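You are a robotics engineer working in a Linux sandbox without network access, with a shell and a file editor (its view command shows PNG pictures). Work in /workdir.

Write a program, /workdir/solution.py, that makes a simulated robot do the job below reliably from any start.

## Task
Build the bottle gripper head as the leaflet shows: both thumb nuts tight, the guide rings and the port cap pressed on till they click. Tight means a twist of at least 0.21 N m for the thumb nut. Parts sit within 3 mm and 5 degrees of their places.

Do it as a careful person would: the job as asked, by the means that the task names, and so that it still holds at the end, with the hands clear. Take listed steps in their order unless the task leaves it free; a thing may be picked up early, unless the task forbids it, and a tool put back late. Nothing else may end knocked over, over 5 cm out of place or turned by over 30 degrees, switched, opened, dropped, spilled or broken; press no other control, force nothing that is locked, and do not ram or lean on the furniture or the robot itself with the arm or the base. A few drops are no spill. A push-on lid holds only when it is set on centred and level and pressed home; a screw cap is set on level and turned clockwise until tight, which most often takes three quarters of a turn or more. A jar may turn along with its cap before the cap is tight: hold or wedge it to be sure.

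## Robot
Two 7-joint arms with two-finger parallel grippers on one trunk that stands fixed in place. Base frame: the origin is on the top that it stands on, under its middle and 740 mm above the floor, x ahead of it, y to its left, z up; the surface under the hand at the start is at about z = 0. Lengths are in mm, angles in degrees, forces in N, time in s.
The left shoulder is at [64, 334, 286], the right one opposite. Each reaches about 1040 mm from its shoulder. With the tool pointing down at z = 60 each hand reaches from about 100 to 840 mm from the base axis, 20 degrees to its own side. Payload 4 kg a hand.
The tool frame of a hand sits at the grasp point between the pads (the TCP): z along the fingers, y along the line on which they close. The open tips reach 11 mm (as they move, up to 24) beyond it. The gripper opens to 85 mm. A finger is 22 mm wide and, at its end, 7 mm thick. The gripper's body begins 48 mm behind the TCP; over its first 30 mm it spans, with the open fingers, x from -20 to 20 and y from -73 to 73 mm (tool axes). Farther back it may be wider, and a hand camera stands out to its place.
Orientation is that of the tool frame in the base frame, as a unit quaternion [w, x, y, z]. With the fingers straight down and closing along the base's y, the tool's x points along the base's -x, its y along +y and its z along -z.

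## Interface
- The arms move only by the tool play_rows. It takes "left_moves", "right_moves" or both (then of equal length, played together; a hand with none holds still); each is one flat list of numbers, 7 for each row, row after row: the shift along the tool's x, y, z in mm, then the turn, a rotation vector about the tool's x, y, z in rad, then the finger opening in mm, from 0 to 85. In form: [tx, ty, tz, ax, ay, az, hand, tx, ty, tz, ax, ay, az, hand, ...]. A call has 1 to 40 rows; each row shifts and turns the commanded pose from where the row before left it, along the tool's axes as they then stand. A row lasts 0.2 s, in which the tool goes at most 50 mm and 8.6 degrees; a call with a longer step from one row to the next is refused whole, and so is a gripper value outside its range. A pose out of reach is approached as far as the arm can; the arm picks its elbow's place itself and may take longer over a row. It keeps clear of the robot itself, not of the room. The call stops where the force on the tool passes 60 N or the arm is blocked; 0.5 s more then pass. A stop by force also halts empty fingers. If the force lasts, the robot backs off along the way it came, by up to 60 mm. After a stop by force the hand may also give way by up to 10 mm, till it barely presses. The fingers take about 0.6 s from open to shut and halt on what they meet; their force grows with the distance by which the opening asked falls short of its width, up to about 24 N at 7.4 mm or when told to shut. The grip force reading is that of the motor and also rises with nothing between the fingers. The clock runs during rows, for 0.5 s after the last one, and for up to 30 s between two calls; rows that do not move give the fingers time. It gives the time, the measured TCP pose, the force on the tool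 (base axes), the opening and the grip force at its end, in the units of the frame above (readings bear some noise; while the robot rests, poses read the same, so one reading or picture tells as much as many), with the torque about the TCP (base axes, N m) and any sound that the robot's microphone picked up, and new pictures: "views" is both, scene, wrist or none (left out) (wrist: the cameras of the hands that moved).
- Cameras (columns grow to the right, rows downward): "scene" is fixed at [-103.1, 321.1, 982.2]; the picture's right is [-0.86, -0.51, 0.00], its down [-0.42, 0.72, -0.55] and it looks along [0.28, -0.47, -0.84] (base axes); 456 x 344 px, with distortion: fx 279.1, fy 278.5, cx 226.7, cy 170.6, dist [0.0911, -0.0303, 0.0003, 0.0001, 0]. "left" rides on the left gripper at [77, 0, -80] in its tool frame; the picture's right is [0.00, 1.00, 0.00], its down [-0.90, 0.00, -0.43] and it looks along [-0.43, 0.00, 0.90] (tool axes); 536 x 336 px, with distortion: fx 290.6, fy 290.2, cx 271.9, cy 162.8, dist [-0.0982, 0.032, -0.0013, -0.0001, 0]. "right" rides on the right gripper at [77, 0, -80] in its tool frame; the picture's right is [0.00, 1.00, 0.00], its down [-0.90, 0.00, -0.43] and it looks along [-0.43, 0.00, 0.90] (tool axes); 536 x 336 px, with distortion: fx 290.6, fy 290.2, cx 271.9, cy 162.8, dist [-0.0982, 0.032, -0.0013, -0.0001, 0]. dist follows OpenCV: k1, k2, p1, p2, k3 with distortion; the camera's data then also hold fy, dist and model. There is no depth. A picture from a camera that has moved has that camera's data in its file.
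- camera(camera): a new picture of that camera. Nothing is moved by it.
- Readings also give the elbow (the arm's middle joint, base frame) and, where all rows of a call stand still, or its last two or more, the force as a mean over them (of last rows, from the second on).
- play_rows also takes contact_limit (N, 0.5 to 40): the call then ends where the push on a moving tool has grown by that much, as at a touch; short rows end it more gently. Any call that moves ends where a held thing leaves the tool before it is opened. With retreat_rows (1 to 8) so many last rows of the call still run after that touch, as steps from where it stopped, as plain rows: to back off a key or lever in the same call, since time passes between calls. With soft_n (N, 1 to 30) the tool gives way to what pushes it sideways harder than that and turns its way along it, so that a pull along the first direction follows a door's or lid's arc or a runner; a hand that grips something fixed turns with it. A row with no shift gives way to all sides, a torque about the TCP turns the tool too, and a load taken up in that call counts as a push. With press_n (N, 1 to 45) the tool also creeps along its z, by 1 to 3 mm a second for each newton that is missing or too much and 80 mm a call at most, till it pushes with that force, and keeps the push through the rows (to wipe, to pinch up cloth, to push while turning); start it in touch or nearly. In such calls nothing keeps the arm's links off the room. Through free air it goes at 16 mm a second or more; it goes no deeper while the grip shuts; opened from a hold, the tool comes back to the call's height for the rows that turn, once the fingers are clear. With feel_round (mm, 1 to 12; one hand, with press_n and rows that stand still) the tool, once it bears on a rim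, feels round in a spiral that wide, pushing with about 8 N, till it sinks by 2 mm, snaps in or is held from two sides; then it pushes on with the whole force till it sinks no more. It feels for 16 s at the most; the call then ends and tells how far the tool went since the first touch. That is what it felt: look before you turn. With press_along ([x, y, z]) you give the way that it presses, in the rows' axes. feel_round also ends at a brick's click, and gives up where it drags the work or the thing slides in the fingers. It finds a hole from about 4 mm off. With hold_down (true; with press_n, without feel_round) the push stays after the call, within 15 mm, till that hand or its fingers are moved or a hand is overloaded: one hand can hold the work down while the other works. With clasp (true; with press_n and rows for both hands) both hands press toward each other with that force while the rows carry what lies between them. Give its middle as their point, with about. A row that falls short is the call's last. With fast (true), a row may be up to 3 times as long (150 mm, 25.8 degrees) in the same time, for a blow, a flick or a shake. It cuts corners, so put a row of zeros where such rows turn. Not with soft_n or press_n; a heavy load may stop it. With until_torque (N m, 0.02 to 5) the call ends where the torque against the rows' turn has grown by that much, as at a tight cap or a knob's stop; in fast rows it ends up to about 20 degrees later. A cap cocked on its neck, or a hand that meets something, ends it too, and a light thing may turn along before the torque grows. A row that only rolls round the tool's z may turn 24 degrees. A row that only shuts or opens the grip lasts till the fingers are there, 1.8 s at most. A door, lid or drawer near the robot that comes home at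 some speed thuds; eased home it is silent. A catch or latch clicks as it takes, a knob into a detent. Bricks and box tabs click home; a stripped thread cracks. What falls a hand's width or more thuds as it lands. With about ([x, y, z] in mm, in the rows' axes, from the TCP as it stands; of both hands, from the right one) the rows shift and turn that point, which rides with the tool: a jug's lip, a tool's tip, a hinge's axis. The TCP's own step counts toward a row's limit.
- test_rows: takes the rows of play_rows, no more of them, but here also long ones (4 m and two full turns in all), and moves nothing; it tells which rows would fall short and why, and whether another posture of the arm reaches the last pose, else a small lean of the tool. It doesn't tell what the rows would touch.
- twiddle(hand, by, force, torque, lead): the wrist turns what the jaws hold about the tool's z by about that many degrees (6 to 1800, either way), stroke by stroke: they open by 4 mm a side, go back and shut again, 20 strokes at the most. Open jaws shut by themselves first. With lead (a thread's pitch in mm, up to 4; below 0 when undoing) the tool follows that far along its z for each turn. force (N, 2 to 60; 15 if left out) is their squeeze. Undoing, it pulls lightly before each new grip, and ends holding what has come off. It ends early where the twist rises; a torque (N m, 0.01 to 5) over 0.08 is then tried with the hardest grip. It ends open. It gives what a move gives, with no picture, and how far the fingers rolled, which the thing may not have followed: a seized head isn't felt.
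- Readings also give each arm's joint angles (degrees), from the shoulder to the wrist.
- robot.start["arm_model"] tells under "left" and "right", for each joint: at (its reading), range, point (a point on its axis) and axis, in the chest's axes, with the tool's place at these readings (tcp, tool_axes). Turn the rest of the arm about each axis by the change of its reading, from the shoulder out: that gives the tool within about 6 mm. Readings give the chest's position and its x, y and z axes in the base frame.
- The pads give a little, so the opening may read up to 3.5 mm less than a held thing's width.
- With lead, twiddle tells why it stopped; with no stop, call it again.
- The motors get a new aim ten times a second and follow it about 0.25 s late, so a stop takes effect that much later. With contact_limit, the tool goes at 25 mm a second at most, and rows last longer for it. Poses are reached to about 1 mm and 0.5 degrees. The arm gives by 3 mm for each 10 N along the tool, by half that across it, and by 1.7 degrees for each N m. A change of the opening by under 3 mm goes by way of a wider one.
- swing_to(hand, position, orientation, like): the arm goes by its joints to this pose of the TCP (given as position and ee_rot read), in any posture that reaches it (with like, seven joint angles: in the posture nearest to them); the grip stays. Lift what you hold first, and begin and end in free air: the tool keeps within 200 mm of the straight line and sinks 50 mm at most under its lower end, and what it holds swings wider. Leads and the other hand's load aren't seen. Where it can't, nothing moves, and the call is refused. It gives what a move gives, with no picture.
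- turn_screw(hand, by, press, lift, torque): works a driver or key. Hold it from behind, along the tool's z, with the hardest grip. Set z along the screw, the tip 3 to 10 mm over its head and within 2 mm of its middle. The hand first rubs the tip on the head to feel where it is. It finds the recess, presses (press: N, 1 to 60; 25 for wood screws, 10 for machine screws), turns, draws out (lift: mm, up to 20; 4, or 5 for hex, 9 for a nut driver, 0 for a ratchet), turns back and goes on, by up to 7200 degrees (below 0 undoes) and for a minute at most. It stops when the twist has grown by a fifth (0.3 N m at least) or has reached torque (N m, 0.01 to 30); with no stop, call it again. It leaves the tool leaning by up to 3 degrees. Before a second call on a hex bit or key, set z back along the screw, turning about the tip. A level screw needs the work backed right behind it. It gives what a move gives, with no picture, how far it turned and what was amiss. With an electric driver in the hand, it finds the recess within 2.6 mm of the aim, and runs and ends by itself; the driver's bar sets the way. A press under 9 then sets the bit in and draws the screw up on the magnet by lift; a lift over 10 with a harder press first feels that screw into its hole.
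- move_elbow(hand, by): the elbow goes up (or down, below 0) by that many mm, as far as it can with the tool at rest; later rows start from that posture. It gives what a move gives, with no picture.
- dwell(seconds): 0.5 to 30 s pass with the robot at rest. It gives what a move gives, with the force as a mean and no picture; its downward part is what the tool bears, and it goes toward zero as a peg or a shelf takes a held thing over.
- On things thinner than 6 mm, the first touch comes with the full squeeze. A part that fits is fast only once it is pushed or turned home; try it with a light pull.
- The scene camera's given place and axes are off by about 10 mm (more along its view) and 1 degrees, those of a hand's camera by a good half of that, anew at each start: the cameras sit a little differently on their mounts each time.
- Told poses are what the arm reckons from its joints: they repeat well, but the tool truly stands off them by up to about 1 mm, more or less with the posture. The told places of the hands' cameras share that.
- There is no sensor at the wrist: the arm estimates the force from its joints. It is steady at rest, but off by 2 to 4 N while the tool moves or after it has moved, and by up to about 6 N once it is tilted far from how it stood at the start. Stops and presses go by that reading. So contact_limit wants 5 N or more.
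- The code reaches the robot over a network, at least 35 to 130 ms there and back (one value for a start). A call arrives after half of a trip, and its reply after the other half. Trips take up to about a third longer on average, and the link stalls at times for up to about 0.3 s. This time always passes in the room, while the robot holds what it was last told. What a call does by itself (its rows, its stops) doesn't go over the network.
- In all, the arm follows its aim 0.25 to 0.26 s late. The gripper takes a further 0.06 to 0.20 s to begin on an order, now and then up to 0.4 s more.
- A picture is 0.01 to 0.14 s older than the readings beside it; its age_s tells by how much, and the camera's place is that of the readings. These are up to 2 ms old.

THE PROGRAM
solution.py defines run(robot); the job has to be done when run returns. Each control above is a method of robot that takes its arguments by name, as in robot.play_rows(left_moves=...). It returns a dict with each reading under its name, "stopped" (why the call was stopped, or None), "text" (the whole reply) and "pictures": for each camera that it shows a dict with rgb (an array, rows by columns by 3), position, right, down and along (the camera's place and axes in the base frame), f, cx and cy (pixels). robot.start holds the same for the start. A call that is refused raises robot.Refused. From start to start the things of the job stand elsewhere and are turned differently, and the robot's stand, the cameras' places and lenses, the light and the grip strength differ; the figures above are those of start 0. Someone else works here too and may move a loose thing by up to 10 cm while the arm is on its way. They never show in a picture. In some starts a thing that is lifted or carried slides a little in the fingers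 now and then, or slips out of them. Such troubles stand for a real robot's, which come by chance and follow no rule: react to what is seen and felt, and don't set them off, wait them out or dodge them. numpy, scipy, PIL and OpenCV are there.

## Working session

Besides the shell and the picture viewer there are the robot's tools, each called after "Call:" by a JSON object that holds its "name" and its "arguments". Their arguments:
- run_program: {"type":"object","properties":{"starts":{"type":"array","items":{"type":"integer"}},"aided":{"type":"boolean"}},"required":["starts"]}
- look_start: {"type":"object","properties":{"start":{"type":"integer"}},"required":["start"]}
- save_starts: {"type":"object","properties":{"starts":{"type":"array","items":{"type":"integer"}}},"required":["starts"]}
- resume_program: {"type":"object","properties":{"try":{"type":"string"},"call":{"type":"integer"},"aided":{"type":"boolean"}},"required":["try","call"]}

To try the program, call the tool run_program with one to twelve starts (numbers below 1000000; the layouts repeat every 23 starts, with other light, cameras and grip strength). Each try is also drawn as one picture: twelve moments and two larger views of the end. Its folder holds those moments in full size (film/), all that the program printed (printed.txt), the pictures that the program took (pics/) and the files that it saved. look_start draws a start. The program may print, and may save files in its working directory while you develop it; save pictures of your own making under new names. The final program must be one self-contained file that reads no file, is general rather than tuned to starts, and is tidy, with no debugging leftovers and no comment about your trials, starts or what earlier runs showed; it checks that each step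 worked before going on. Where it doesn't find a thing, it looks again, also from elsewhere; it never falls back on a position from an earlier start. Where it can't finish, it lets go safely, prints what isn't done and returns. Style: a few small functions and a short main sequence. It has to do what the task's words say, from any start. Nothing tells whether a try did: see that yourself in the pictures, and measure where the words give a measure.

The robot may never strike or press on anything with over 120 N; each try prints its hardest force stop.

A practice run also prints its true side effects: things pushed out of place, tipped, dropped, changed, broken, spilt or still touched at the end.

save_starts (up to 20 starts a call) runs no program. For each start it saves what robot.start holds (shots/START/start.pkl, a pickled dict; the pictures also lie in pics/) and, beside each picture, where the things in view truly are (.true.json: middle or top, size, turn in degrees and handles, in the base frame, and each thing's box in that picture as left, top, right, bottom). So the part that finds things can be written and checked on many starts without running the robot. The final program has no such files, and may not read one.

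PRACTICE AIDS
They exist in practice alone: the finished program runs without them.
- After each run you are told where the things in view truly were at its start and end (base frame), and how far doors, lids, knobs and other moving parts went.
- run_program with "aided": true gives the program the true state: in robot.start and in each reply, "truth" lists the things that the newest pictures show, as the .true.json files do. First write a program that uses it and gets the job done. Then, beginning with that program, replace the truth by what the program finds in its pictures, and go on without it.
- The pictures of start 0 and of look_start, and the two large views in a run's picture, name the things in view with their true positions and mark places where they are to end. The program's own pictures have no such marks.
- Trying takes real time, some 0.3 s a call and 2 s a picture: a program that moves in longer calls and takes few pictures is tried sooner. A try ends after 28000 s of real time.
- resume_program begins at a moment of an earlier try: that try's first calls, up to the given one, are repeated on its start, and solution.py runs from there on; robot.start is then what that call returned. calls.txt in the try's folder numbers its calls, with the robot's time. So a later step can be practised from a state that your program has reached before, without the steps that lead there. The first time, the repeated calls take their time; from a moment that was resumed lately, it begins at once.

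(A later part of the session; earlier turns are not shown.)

View /workdir/view/a.png

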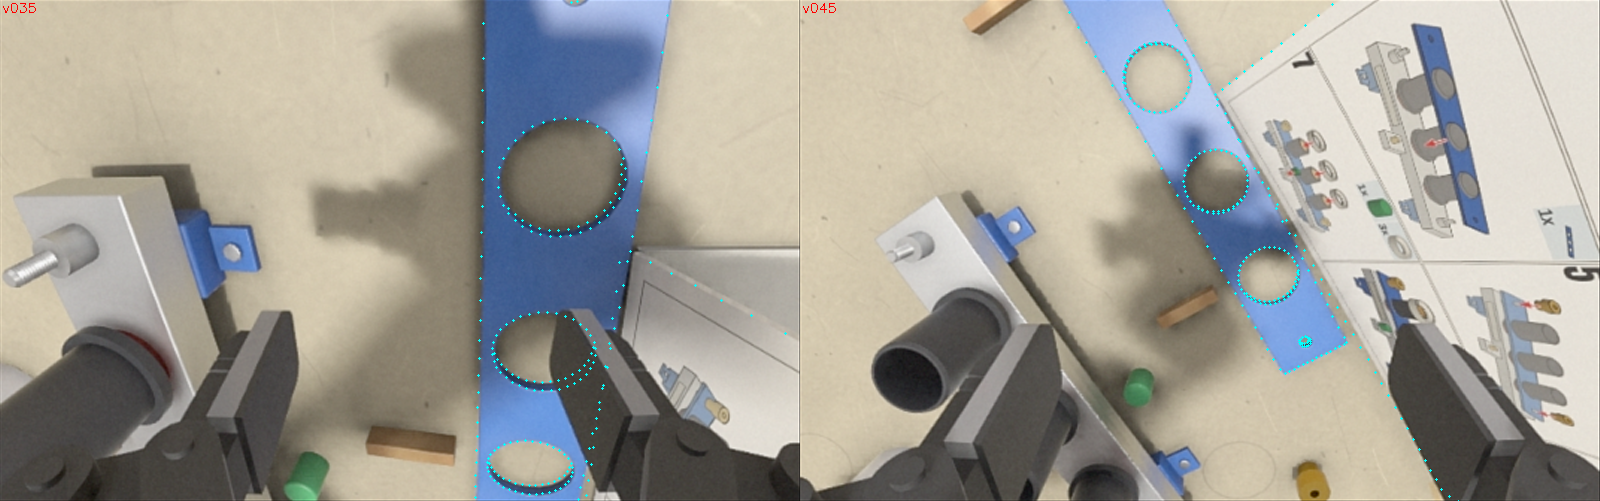

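```bash
cd /workdir; wc -l dev/p*.py; cat dev/build.sh; cat dev/p0_head.py dev/p1_shapes.py
```

```text
   52 dev/p0_head.py
  179 dev/p1_shapes.py
  152 dev/p2_vision.py
   59 dev/p3_find.py
  137 dev/p4_detect.py
  147 dev/p5_arm.py
   95 dev/p6_scene.py
  551 dev/p7_job.py
   47 dev/plib.py
   16 dev/probe1.py
   30 dev/probe2.py
   18 dev/probe3.py
 1483 total
#!/bin/bash
# dev/build.sh [final] [extra files]
cd /workdir
if [ "$1" = final ]; then cat dev/p[0-9]_*.py > solution.py; else cat dev/p[0-9]_*.py dev/z_debug.py "$@" > solution.py; fi
python3 -m py_compile solution.py && wc -l solution.py
"""Builds the bottle gripper head: buffer rings, bells, clamp plate, thumb nuts, liners, guide rings, port cap.

The hand cameras survey the table. Each part is then looked at from close by, gripped, and put on the manifold,
which is measured again before every fitting. Lengths are in mm and angles in degrees.
"""
import contextlib
import copy
import itertools

import cv2
import numpy as np
from scipy.optimize import least_squares
from scipy.spatial.transform import Rotation

UP = np.array([0.0, 0.0, 1.0])
RANDOM = np.random.default_rng(0)


class Trouble(Exception):
    """A step did not go as it should, and may be tried again. `lost` is a part that went missing, as last known."""

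    def __init__(self, text, lost=None):
        super().__init__(text)
        self.lost = lost


class DeadEnd(Exception):
    """The job cannot go on."""


def unit(v):
    return v / (np.linalg.norm(v, axis=-1, keepdims=True) + 1e-9)


def turn(axes, *angles):
    """Rotation matrices for (arrays of) angles about the named axes."""
    angles = np.stack(np.broadcast_arrays(*angles), -1)
    matrices = Rotation.from_euler(axes, angles.reshape(-1, len(axes)), degrees=True).as_matrix()
    return matrices.reshape(*angles.shape[:-1], 3, 3)


def angle_between(R, Q):
    return np.degrees(Rotation.from_matrix(np.swapaxes(R, -1, -2) @ Q).magnitude())


def wrap(angle):
    return (angle + 180.0) % 360.0 - 180.0


def circle(radius, z=0.0, count=24):
    a = np.linspace(0, 2 * np.pi, count, endpoint=False)
    return np.c_[radius * np.cos(a), radius * np.sin(a), np.full(count, z)]


# ---------------------------------------------------------------- shapes

class Shape:
    """Solids of revolution about z (profile, x, y), boxes (low, high) and edge lines, in a thing's own frame."""

    def __init__(self, lathes=(), boxes=(), lines=()):
        self.lathes = [(np.array(profile, float), x, y) for profile, x, y in lathes]
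        self.boxes = [np.array(box, float) for box in boxes]
        self.drums = [(x, y, r0, z0, r1, z1) for profile, x, y in self.lathes
                      for (r0, z0), (r1, z1) in zip(profile, profile[1:]) if z1 > z0]
        self.hulls = [np.array(list(itertools.product(*box.T))) for box in self.boxes]
        self.lines = [np.array(line, float) for line in lines]
        self.lines += [corners[[i, i + bit]] for corners in self.hulls
                       for i in range(8) for bit in (1, 2, 4) if not i & bit]
        self.hulls += [np.vstack([circle(r0, z0), circle(r1, z1)]) + [x, y, 0] for x, y, r0, z0, r1, z1 in self.drums]

    def plus(self, other, at):
        """This shape with another one set into it."""
        lathes = [(profile + [0, at[2]], x + at[0], y + at[1]) for profile, x, y in other.lathes]
        return Shape(self.lathes + lathes, self.boxes + [box + at for box in other.boxes])

    def amid(self, other, at):
        """This shape as it shows when it is set into another one."""
        shape, whole = copy.copy(self), other.plus(self, at)
        shape.contains = lambda points: whole.contains(points + at)
        return shape

    def contains(self, points):
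        """Where two solids overlap, one is a hole in the other."""
        inside = np.zeros(points.shape[:-1], bool)
        for low, high in self.boxes:
            inside ^= np.all((points > low + 0.1) & (points < high - 0.1), -1)
        for profile, x, y in self.lathes:
            r, z = np.hypot(points[..., 0] - x, points[..., 1] - y), points[..., 2]
            near = r < profile[:, 0].max()
            r, z = r[near], z[near]
            for (r0, z0), (r1, z1) in zip(profile, np.roll(profile, 1, 0)):
                if z0 != z1:
                    inside[near] ^= ((z0 > z) != (z1 > z)) & (r < r0 + (z - z0) * (r1 - r0) / (z1 - z0) - 0.15)
        return inside

    def distance(self, points):
        """Distance to the shape with its hollows filled; a lower bound from 80 mm on."""
        corners, points = np.vstack(self.hulls), np.moveaxis(points, -1, 0).copy()
        distance = np.max([np.maximum(c.min() - v, v - c.max()) for c, v in zip(corners.T, points)], 0)
        near = x, y, z = points[:, distance < 80]
        gaps = [np.maximum(low[:, None] - near, near - high[:, None]) for low, high in self.boxes]
        gaps += [np.array([np.hypot(x - x0, y - y0) - max(r0, r1), np.maximum(z0 - z, z - z1)])
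                 for x0, y0, r0, z0, r1, z1 in self.drums]
        distance[distance < 80] = np.min([np.linalg.norm(np.maximum(g, 0), axis=0) + np.minimum(g.max(0), 0) for g in gaps], 0)
        return distance

    def visible(self, points, eye):
        steps = np.r_[1:10:1.0, 10:60:2.5, 60:150:6.0][:, None, None]
        return ~self.contains(points + steps * unit(eye - points)).any(0)

    def edges(self, eye):
        """Points on the edges and outlines that show from `eye`, and the edges' directions there."""
        points, along, lines = [], [], list(self.lines)
        for profile, x, y in self.lathes:
            for r, z in profile[profile[:, 0] > 0]:
                rim = circle(r, z, int(10 + 1.2 * r))
                points.append(rim + [x, y, 0])
                along.append(np.cross(UP, rim) / r)
        for x, y, r0, z0, r1, z1 in self.drums:
            away = np.hypot(eye[0] - x, eye[1] - y)
            if abs(r0 - r1) < 1.5 and r0 < away:
                for a in np.arctan2(eye[1] - y, eye[0] - x) + np.array([1, -1]) * np.arccos(r0 / away):
                    lines.append(np.array([[x + r * np.cos(a), y + r * np.sin(a), z] for r, z in ((r0, z0), (r1, z1))]))
        for a, b in lines:
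            count = int(np.clip(np.linalg.norm(b - a) / 4, 2, 30))
            points.append(np.linspace(a, b, 2 * count + 1)[1::2])
            along.append(np.tile(unit(b - a), (count, 1)))
        points, along = np.vstack(points), np.vstack(along)
        free = self.visible(points, eye)
        return points[free], along[free]


class Thing:
    """A shape at a pose. `kind` is set for the parts."""

    def __init__(self, shape, p, R=np.eye(3), kind=None):
        self.shape, self.p, self.R, self.kind = shape, np.array(p, float), R, kind

    def world(self, points):
        return np.asarray(points, float) @ self.R.T + self.p

    def local(self, points):
        return (points - self.p) @ self.R

    def distance(self, points):
        return self.shape.distance(self.local(points))

    def way_up(self):
        """1 if upright, 0 if on its side, -1 if upside down."""
        return round(self.R[2, 2])

    def flipped(self):
        return self.at(self.world([0, 0, self.kind.height]), self.R @ turn('x', 180))

    def middle(self):
        return self.world([0, 0, self.kind.height / 2])

    def hulls(self):
        return [self.world(hull) for hull in self.shape.hulls]

    def at(self, p, R):
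        return Thing(self.shape, p, R, self.kind)

    def within(self, frame):
        return self.at(frame.local(self.p), frame.R.T @ self.R)

    def out_of(self, frame):
        return self.at(frame.world(self.p), frame.R @ self.R)


class Kind:
    """A sort of part. It is gripped across `width` with the finger tips `grip` above its foot. On the manifold it
    goes to `places`, meets its counterpart at the height `entry` and sits at `seat`; the fingers bring it to within
    `short` of that."""

    def __init__(self, name, colour, shape, width, grip, places, entry, seat, short=0.0, clicks=False):
        self.name, self.colour, self.shape, self.width, self.grip = name, colour, shape, width, grip
        self.seats = [np.array([x, y, seat]) for x, y in places]
        self.entry, self.short, self.clicks = entry, short, clicks
        self.radius, _, self.height = np.vstack(shape.hulls).max(0)
        if shape.boxes:
            self.spins, self.skin = np.array([0, 180]), np.mgrid[-165:166:22, -29:30:29, 0:7:6].reshape(3, -1).T
            self.top = np.array([(x, y, 6) for x in (-125, -50, -33, 33, 50, 125) for y in (-20, 0, 20)])
        else:
            self.spins = np.arange(0, 360, 10)
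            self.skin = np.vstack([circle(self.radius, 0, 10)] + [circle(width / 2, self.height / n, 10) for n in (1, 2)])
            self.top = np.vstack([circle(share * width, self.height) for share in (0.3, 0.375, 0.45)])

    def at(self, p, R=np.eye(3)):
        return Thing(self.shape, p, R, self)

    def lying(self, p, yaw):
        """A round part on its side over the spot p. A bell leans from its flange down to its rim."""
        foot = p + self.radius * UP - turn('z', yaw)[:, 0] * self.height / 2
        return self.at(foot, turn('ZY', yaw, 94 if self is BELL else 90))


def post(radius, low, high, x=0.0, y=0.0):
    return [(0, low), (radius, low), (radius, high), (0, high)], x, y


def lathe(*profile):
    return Shape([(profile, 0, 0)])


NIPPLES, STUDS, PORT = [(0, 0), (-82.5, 0), (82.5, 0)], [(-147, 0), (147, 0)], (0, -62)
RING = Kind('buffer ring', 'red', lathe((6.5, 0), (19.6, 0), (19.6, 8), (6.5, 8)), 39, 1.5, NIPPLES, 66.5, 45)
BELL = Kind('gripper bell', 'black',
            lathe((6.5, 0), (27.5, 0), (27.5, 6), (22.2, 6), (22.2, 70), (19.5, 70), (19.5, 18), (6.5, 18)),
            44, 42, NIPPLES, 66.5, 53)
PLATE = Kind('clamp plate', 'blue',
             Shape([post(23, 0.1, 5.9, *at) for at in NIPPLES] + [post(4.5, 0.1, 5.9, *at) for at in STUDS],
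                   [[(-165, -29, 0), (165, 29, 6)]]), 58, -6, [(0, 0)], 123, 59.5, short=18)
NUT = Kind('thumb nut', 'amber', lathe((4, 0), (9.5, 0), (9.5, 13), (14, 13), (14, 28), (4, 28)),
           28, 14, STUDS, 77.3, 73.5)
LINER = Kind('rubber liner', 'amber', lathe((15, 0), (18.2, 0), (18.2, 51), (15, 51)),
             37, 37, NIPPLES, 123, 71.5, short=18)
GUIDE = Kind('guide ring', 'white', lathe((22.3, 0), (27.2, 0), (27.2, 20), (23.3, 20), (15.7, 12), (15.7, 9), (22.3, 9)),
             54, 7, NIPPLES, 123, 115, clicks=True)
CAP = Kind('port cap', 'green', lathe((0, 0), (11, 0), (11, 24), (0, 24)), 22, 10, [PORT], 46, 34, clicks=True)
ROUND_KINDS = RING, BELL, NUT, LINER, GUIDE, CAP

MANIFOLD = Shape(
    [post(6, 45, 66.5, *at) for at in NIPPLES] + [post(6, 34, 46, *PORT)]
    + [([(0, 45), (9, 45), (9, 59.5), (3.8, 59.5), (3.8, 77.3), (0, 77.3)], *at) for at in STUDS],
    [[(-166.8, -30, 21), (166.8, 30, 45)], [(-15.3, -77, 20), (15.3, -30, 34)]]
    + [[(x - 11.7, y, 0), (x + 11.7, y + 22, 4)] for x in (-125, 125) for y in (-54, 32)])
LEAFLET_FACE = Shape(lines=[[(-210, 0, 1), (210, 0, 1)]] + [[(x, 0, 1), (x, 150, 260)] for x in (-210, 210)])
LEAFLET = Shape(boxes=[[(-212, 0.577 * z - 2, z), (212, 195, z + 18)] for z in range(0, 270, 18)])
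CAMERA_MAST = Shape([post(50, 0, 60), post(30, 60, 80), post(20, 102, 118, -80)]
                    + [post(25, z, z + 45, 17 - z / 4) for z in range(100, 800, 45)], [[(-120, -30, 80), (70, 30, 102)]])
```

```bash
cd /workdir; cat dev/p5_arm.py dev/p6_scene.py
```

```text
# ---------------------------------------------------------------- the arms

UPPER_ARM, FOREARM, WRIST = 421.0, 314.0, 310.0
JOINT_LOW = np.array([-172, -122, -172, 14, -172, -114, -170])
JOINT_HIGH = np.array([172, 122, 172, 143.5, 172, 114, 170])


def facing(heading, pitch=0.0, roll=0.0):
    """Tool axes with the fingers down. The camera looks toward `heading`; the fingers lean that way by `pitch`."""
    return turn('ZYX', heading, -pitch, roll) * [-1, 1, -1]


def hand_spheres(width):
    """The hand at this opening, as spheres (x, y, z, radius) in the tool frame."""
    h, t = width / 2, tip_reach(width)
    half = [(x, h + 3.5, t - 3.5, 3.5) for x in (-7.5, 0, 7.5)]
    half += [(x, h + 7, t - z, 7.5) for x in (-5, 5) for z in (12, 23, 34)]
    half += [(x, y, z, 10.5) for x in (-9.5, 9.5)
             for y, z in ((h + 6, t - 47), (h + 23, t - 52), (58, -58 - width / 3), (10, -59))]
    half += [(0, 30, -80, 24), (58, 22, -152, 33)]
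    middle = [(-40, 0, -103, 27), (50, 0, -100, 22), (80, 0, -100, 26), (0, 0, -112, 42)]
    middle += [(0, 0, -z, 48) for z in (150, 200, 255, 310)]
    return np.array(half + [(x, -y, z, r) for x, y, z, r in half] + middle)


class Arm:
    """One arm. A `stance` is a tool pose around the shoulder: the wrist's azimuth and distance, the TCP's height,
    and the tool's heading (from that azimuth), pitch and roll. Moves between stances keep the joints in range."""

    def __init__(self, robot, side):
        self.robot, self.side, self.sign = robot, side, 1 if side == 'left' else -1
        self.shoulder = np.array([60.0, 330.0 * self.sign, 286.0])
        self.trunk = Thing(Shape([post(48, 0, 170), post(62, 170, 340), post(48, 0, 170, 0, -660 * self.sign),
                                  post(75, 170, 800, 0, -660 * self.sign)]), self.shoulder * [1, 1, 0])
        self.camera, self.hand, self.opening, self.held = Camera(), None, 85.0, None
        self.clicked = self.stuck = False
        self.read(robot.start)

    def read(self, reply):
        w, x, y, z = reply[self.side + '_ee_rot']
        before, self.hand = self.hand, Thing(None, reply[self.side + '_position'], Rotation.from_quat([x, y, z, w]).as_matrix())
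        self.width, self.joints = reply[self.side + '_grip_width'], reply[self.side + '_joint angles']
        self.clicked |= 'snap' in reply.get('text', '')
        if not self.held:
            self.first_width = self.width
        elif self.width < self.first_width - 8:
            lost, self.held, back = self.held.out_of(self.hand), None, before.p - self.hand.p
            lost.p += unit(back) * min(np.linalg.norm(back), 200)  # the call ends a little after the slip
            raise Trouble(f'a {lost.kind.name} slipped out of the fingers', lost)

    def call(self, control, **arguments):
        try:
            self.read(control(**arguments))
        except self.robot.Refused as refusal:
            raise Trouble(f'a move was refused ({refusal})') from refusal

    def posture(self, p, R):
        """For tool poses: the joint angles with the elbow up, and points along the arm."""
        wrist = p - WRIST * R[:, :, 2]
        x, y, z = (wrist - self.shoulder).T
        cosine = (x * x + y * y + z * z - UPPER_ARM ** 2 - FOREARM ** 2) / (2 * UPPER_ARM * FOREARM)
        bend = np.arccos(np.clip(cosine, -1, 1))
        lean = np.arctan2(np.hypot(x, y), z) - np.arctan2(FOREARM * np.sin(bend), UPPER_ARM + FOREARM * np.cos(bend))
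        azimuth, lean, bend = np.degrees([np.arctan2(y, x), lean, bend])
        a, b, c = Rotation.from_matrix(turn('YZ', -lean - bend, -azimuth) @ R).as_euler('ZYZ', degrees=True).T
        flip = np.abs(a) > 90
        joints = np.c_[-azimuth, lean, 0 * lean, bend, wrap(a + 180 * flip), np.where(flip, -b, b), wrap(c + 180 * ~flip)]
        elbow = self.shoulder + UPPER_ARM * turn('ZY', azimuth, lean)[:, :, 2]
        links = [elbow + share * (end - elbow) for end in (wrist, self.shoulder) for share in (0.1, 0.4, 0.7)]
        return joints * [self.sign, 1, 1, 1, self.sign, 1, self.sign], np.stack(links, 1)

    def stance(self, p, R):
        x, y, _ = p - WRIST * R[:, 2] - self.shoulder
        heading, nose, roll = Rotation.from_matrix(R * [-1, 1, -1]).as_euler('ZYX', degrees=True)
        azimuth = np.degrees(np.arctan2(y, x))
        return np.array([azimuth, np.hypot(x, y), p[2], (heading - azimuth) % 360, -nose, roll])

    def pose(self, stances):
        azimuth, reach, z, heading, pitch, roll = np.transpose(stances)
        R = facing(azimuth + heading, pitch, roll)
        p = self.shoulder + turn('z', azimuth)[..., 0] * reach[..., None] + WRIST * R[..., 2]
        p[..., 2] = z
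        return p, R

    def mirrored(self, azimuth, reach, z, heading, pitch):
        """This arm's version of a stance of the left arm."""
        return np.array([azimuth * self.sign, reach, z, heading * self.sign % 360, pitch, 0.0])

    def course(self, stances):
        """The stances, one a row, that lead from the present pose through the given ones."""
        rows = [self.stance(self.hand.p, self.hand.R)]
        for stance in stances:
            p, R = self.pose(np.linspace(rows[-1], stance, 11))
            steps = max(np.linalg.norm(np.diff(p, axis=0), axis=1).max() / 44, angle_between(R[:-1], R[1:]).max() / 7.8)
            rows.extend(np.linspace(rows[-1], stance, int(np.ceil(10 * steps - 1e-3)) + 1)[1:])
        return np.array(rows)

    def play(self, places=(), axes=(), rest=0, start=None, **options):
        """Moves the tool through these poses, one a row, and then rests for some rows."""
        rows, (p, R) = [], start or (self.hand.p, self.hand.R)
        for q, Q in zip(places, axes):
            rows.append([*(q - p) @ R, *Rotation.from_matrix(R.T @ Q).as_rotvec(), self.opening])
            p, R = q, Q
        rows += rest * [[0, 0, 0, 0, 0, 0, self.opening]]
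        self.call(self.robot.play_rows, **{self.side + '_moves': np.ravel(rows).tolist()}, **options)

    def line(self, p, R=None, step=40.0, **options):
        """Moves the tool straight to a pose. Returns how far from it the tool ended."""
        start, turning = self.hand, Rotation.from_matrix(self.hand.R.T @ (self.hand.R if R is None else R))
        count = np.clip(np.ceil(max(np.linalg.norm(p - start.p) / step, np.degrees(turning.magnitude()) / 8)), 1, 40)
        shares = np.arange(1, count + 1)[:, None] / count
        self.play(start.p + shares * (p - start.p), start.R @ Rotation.from_rotvec(shares * turning.as_rotvec()).as_matrix(),
                  **options)
        return np.linalg.norm(p - self.hand.p)

    def follow(self, stances):
        """Moves through these stances, and tells whether it got there. An arm that falls short rises into the open."""
        rows = self.course(stances)[1:]
        for first in range(0, len(rows), 40):
            p, R = self.pose(rows[first:first + 40])
            self.play(p, R)
            if np.linalg.norm(p[-1] - self.hand.p) > 3 and self.line(p[-1], R[-1]) > 5 or angle_between(R[-1], self.hand.R) > 3:
                self.stuck = True
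                self.line(self.hand.p + max(400 - self.hand.p[2], 0) * UP)
                return False
        return True

    def wound_up(self):
        """Whether the arm has drifted far from the posture that its moves are planned for."""
        planned, _ = self.posture(self.hand.p[None], self.hand.R[None])
        return self.stuck or abs(self.joints[0] - planned[0, 0]) > 90

    def swing(self, stance):
        p, R = self.pose(stance)
        x, y, z, w = Rotation.from_matrix(R).as_quat().tolist()
        like = self.posture(p[None], R[None])[0][0].tolist()
        self.call(self.robot.swing_to, hand=self.side, position=p.tolist(), orientation=[w, x, y, z], like=like)
        self.stuck = False

    def set_fingers(self, opening):
        self.held, self.opening = None, float(opening)
        self.play(rest=3)

    def picture(self):
        return View(self.robot.camera(camera=self.side)['pictures'][self.side], self.camera, self.hand, self.width)


# ---------------------------------------------------------------- what is where, and what is safe

GRAZE = 3.0  # a part that lies against something may seem to reach this far into it


class Scene:
    """The manifold with what is fitted on it, the loose parts, the fixed things, the places where battens may lie,
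    and how high unknown things may stand on each patch of the table."""

    PATCHES = np.moveaxis(np.mgrid[-400:1100:10, -1100:1100:10, 0:1][..., 0], 0, -1).astype(float)

    def __init__(self):
        self.head, self.loose, self.fixed, self.uneven = None, [], [Thing(CAMERA_MAST, [0, 0, 0])], []
        self.clutter = np.full(self.PATCHES.shape[:2], 80.0)

    def carve(self, view):
        """Whatever lies in front of bare table is free."""
        for z in (0, 20, 40, 60):
            free = view.read('table', self.PATCHES + z * UP)
            self.clutter[free] = np.minimum(self.clutter[free], z)

    def clutter_at(self, points):
        cells = np.round((points[..., :2] - self.PATCHES[0, 0, :2]) / 10).astype(int)
        return self.clutter[tuple(np.clip(cells[..., i], 0, self.clutter.shape[i] - 1) for i in (0, 1))]

    def stock(self, kind):
        return [part for part in self.loose if part.kind is kind]

    def alike(self, part):
        """The loose parts of the same kind in the same place."""
        return [other for other in self.stock(part.kind) if np.linalg.norm(other.middle() - part.middle()) < part.kind.radius]

    def forget(self, part):
        self.loose = [other for other in self.loose if other not in self.alike(part)]

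    def note(self, views, count, fallen=None, **region):
        """Brings the loose round parts up to date with these views. Those of the kind `fallen` may have tipped over."""
        views = [view.without(self.fixed + [self.head]) for view in views]
        sorts = [(kind, False) for kind in ROUND_KINDS] + [(fallen, True)] * (fallen in ROUND_KINDS)
        hits = [hit for kind, lying in sorts for hit in find_parts(views, kind, count, lying, **region) if hit[1] > 0.55]
        hits += [(part, 0.7) for part in self.loose if part.kind is not PLATE and min(likeness(part, view) for view in views) >= 0]
        self.loose = self.stock(PLATE)
        for part, _ in sorted(hits, key=lambda hit: -hit[1]):
            core, apart = part.middle() * [[1, 1, 1], [1, 1, 0.1]], {PLATE: 0, part.kind: 0.8}
            if all(thing.distance(core).min() > apart.get(thing.kind, 0.4) * part.kind.radius for thing in self.loose + [self.head]):
                self.loose.append(part)
                self.clutter[part.distance(self.PATCHES + part.middle()[2] * UP) < 8] = 0

    def note_plate(self, views, heights=(12,)):
        plate, share = best_fit([find_plate(views, z) for z in heights])
        if share > 0.4:
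            self.loose = [part for part in self.loose if part.kind is not PLATE] + [plate]

    def risk(self, arm, p, R, opening, load=None, without=None, scale=4.0):
        """For tool poses: a measure of how near the arm and its load come to anything, and the joints to their
        ends. Infinite on contact."""
        hand = hand_spheres(opening)
        spheres = np.vstack([hand, np.insert(load.world(load.kind.skin), 3, -GRAZE, 1)]) if load else hand
        centres, radii = p[:, None] + spheres[:, :3] @ np.swapaxes(R, 1, 2), spheres[:, 3]
        joints, links = arm.posture(p, R)
        near = [part for part in self.loose if part is not without
                and np.linalg.norm(p - part.p, axis=1).min() < part.kind.radius + 260]
        gaps = np.c_[np.min([thing.distance(centres) for thing in [self.head, arm.trunk, *self.fixed, *near]], 0) - radii,
                     np.min([thing.distance(links) for thing in self.fixed], 0) - 50]
        lowest, slack = centres[..., 2] - radii, np.minimum(joints - JOINT_LOW, JOINT_HIGH - joints)
        risk = (np.exp(-np.maximum(gaps, 0) / scale).sum(1) + 2 * np.exp(-np.maximum(slack, 0) / 4).sum(1)
                + np.maximum(self.clutter_at(centres) - lowest, 0)[:, :len(hand)].sum(1) / 100
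                + (joints[:, 4] / 70) ** 2 + (joints[:, 6] / 150) ** 6)
        return np.where((gaps.min(1) > 0.3) & (lowest.min(1) > 0.3) & (slack.min(1) > 0), risk, np.inf)

    def route(self, arm, p, R):
        """Stances that take the tool safely to a pose: up, around the shoulder, and down."""
        ends, least, best = np.array([arm.stance(arm.hand.p, arm.hand.R), arm.stance(p, R)]), np.inf, None
        for detour in (0, 1, 1, 2, 2):
            routes = []
            for lift, z, reach, upright in itertools.product((0, 185), (190, 250, 320, 400), (0, 240, 320, 430, 560), (0, 1)):
                raised, vias = ends.copy(), ends * [1, 1, 1, 1, 1 - upright, 1]
                raised[:, 2] = np.maximum(ends[:, 2], lift)
                vias[:, 1], vias[:, 2] = reach or ends[:, 1], np.maximum(ends[:, 2], z)
                routes.append([raised[0], *vias + detour * RANDOM.normal(0, [10, 20, 0, 25, 8, 0], (2, 6)), raised[1], ends[1]])
            for stances in sorted(routes, key=lambda route: np.abs(np.diff([ends[0], *route], axis=0) / [6, 44, 44, 8, 8, 8]).max(1).sum()):
                rows = arm.course(stances)
                if len(rows) > least:
                    break
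                places, axes = arm.pose(np.linspace(rows, np.vstack([rows[1:], ends[1]]), 4)[1:].reshape(-1, 6))
                risks = self.risk(arm, places, axes, arm.width, arm.held, scale=7)
                rising = (np.hypot(*(places - arm.hand.p)[:, :2].T) < 10) & (places[:, 2] >= arm.hand.p[2])
                cost = len(rows) + np.where(rising, np.minimum(risks, 100), risks).sum()
                if cost < least:
                    least, best = cost, stances
            if best:
                return best
        raise Trouble(f'the {arm.side} arm has no free way')
```

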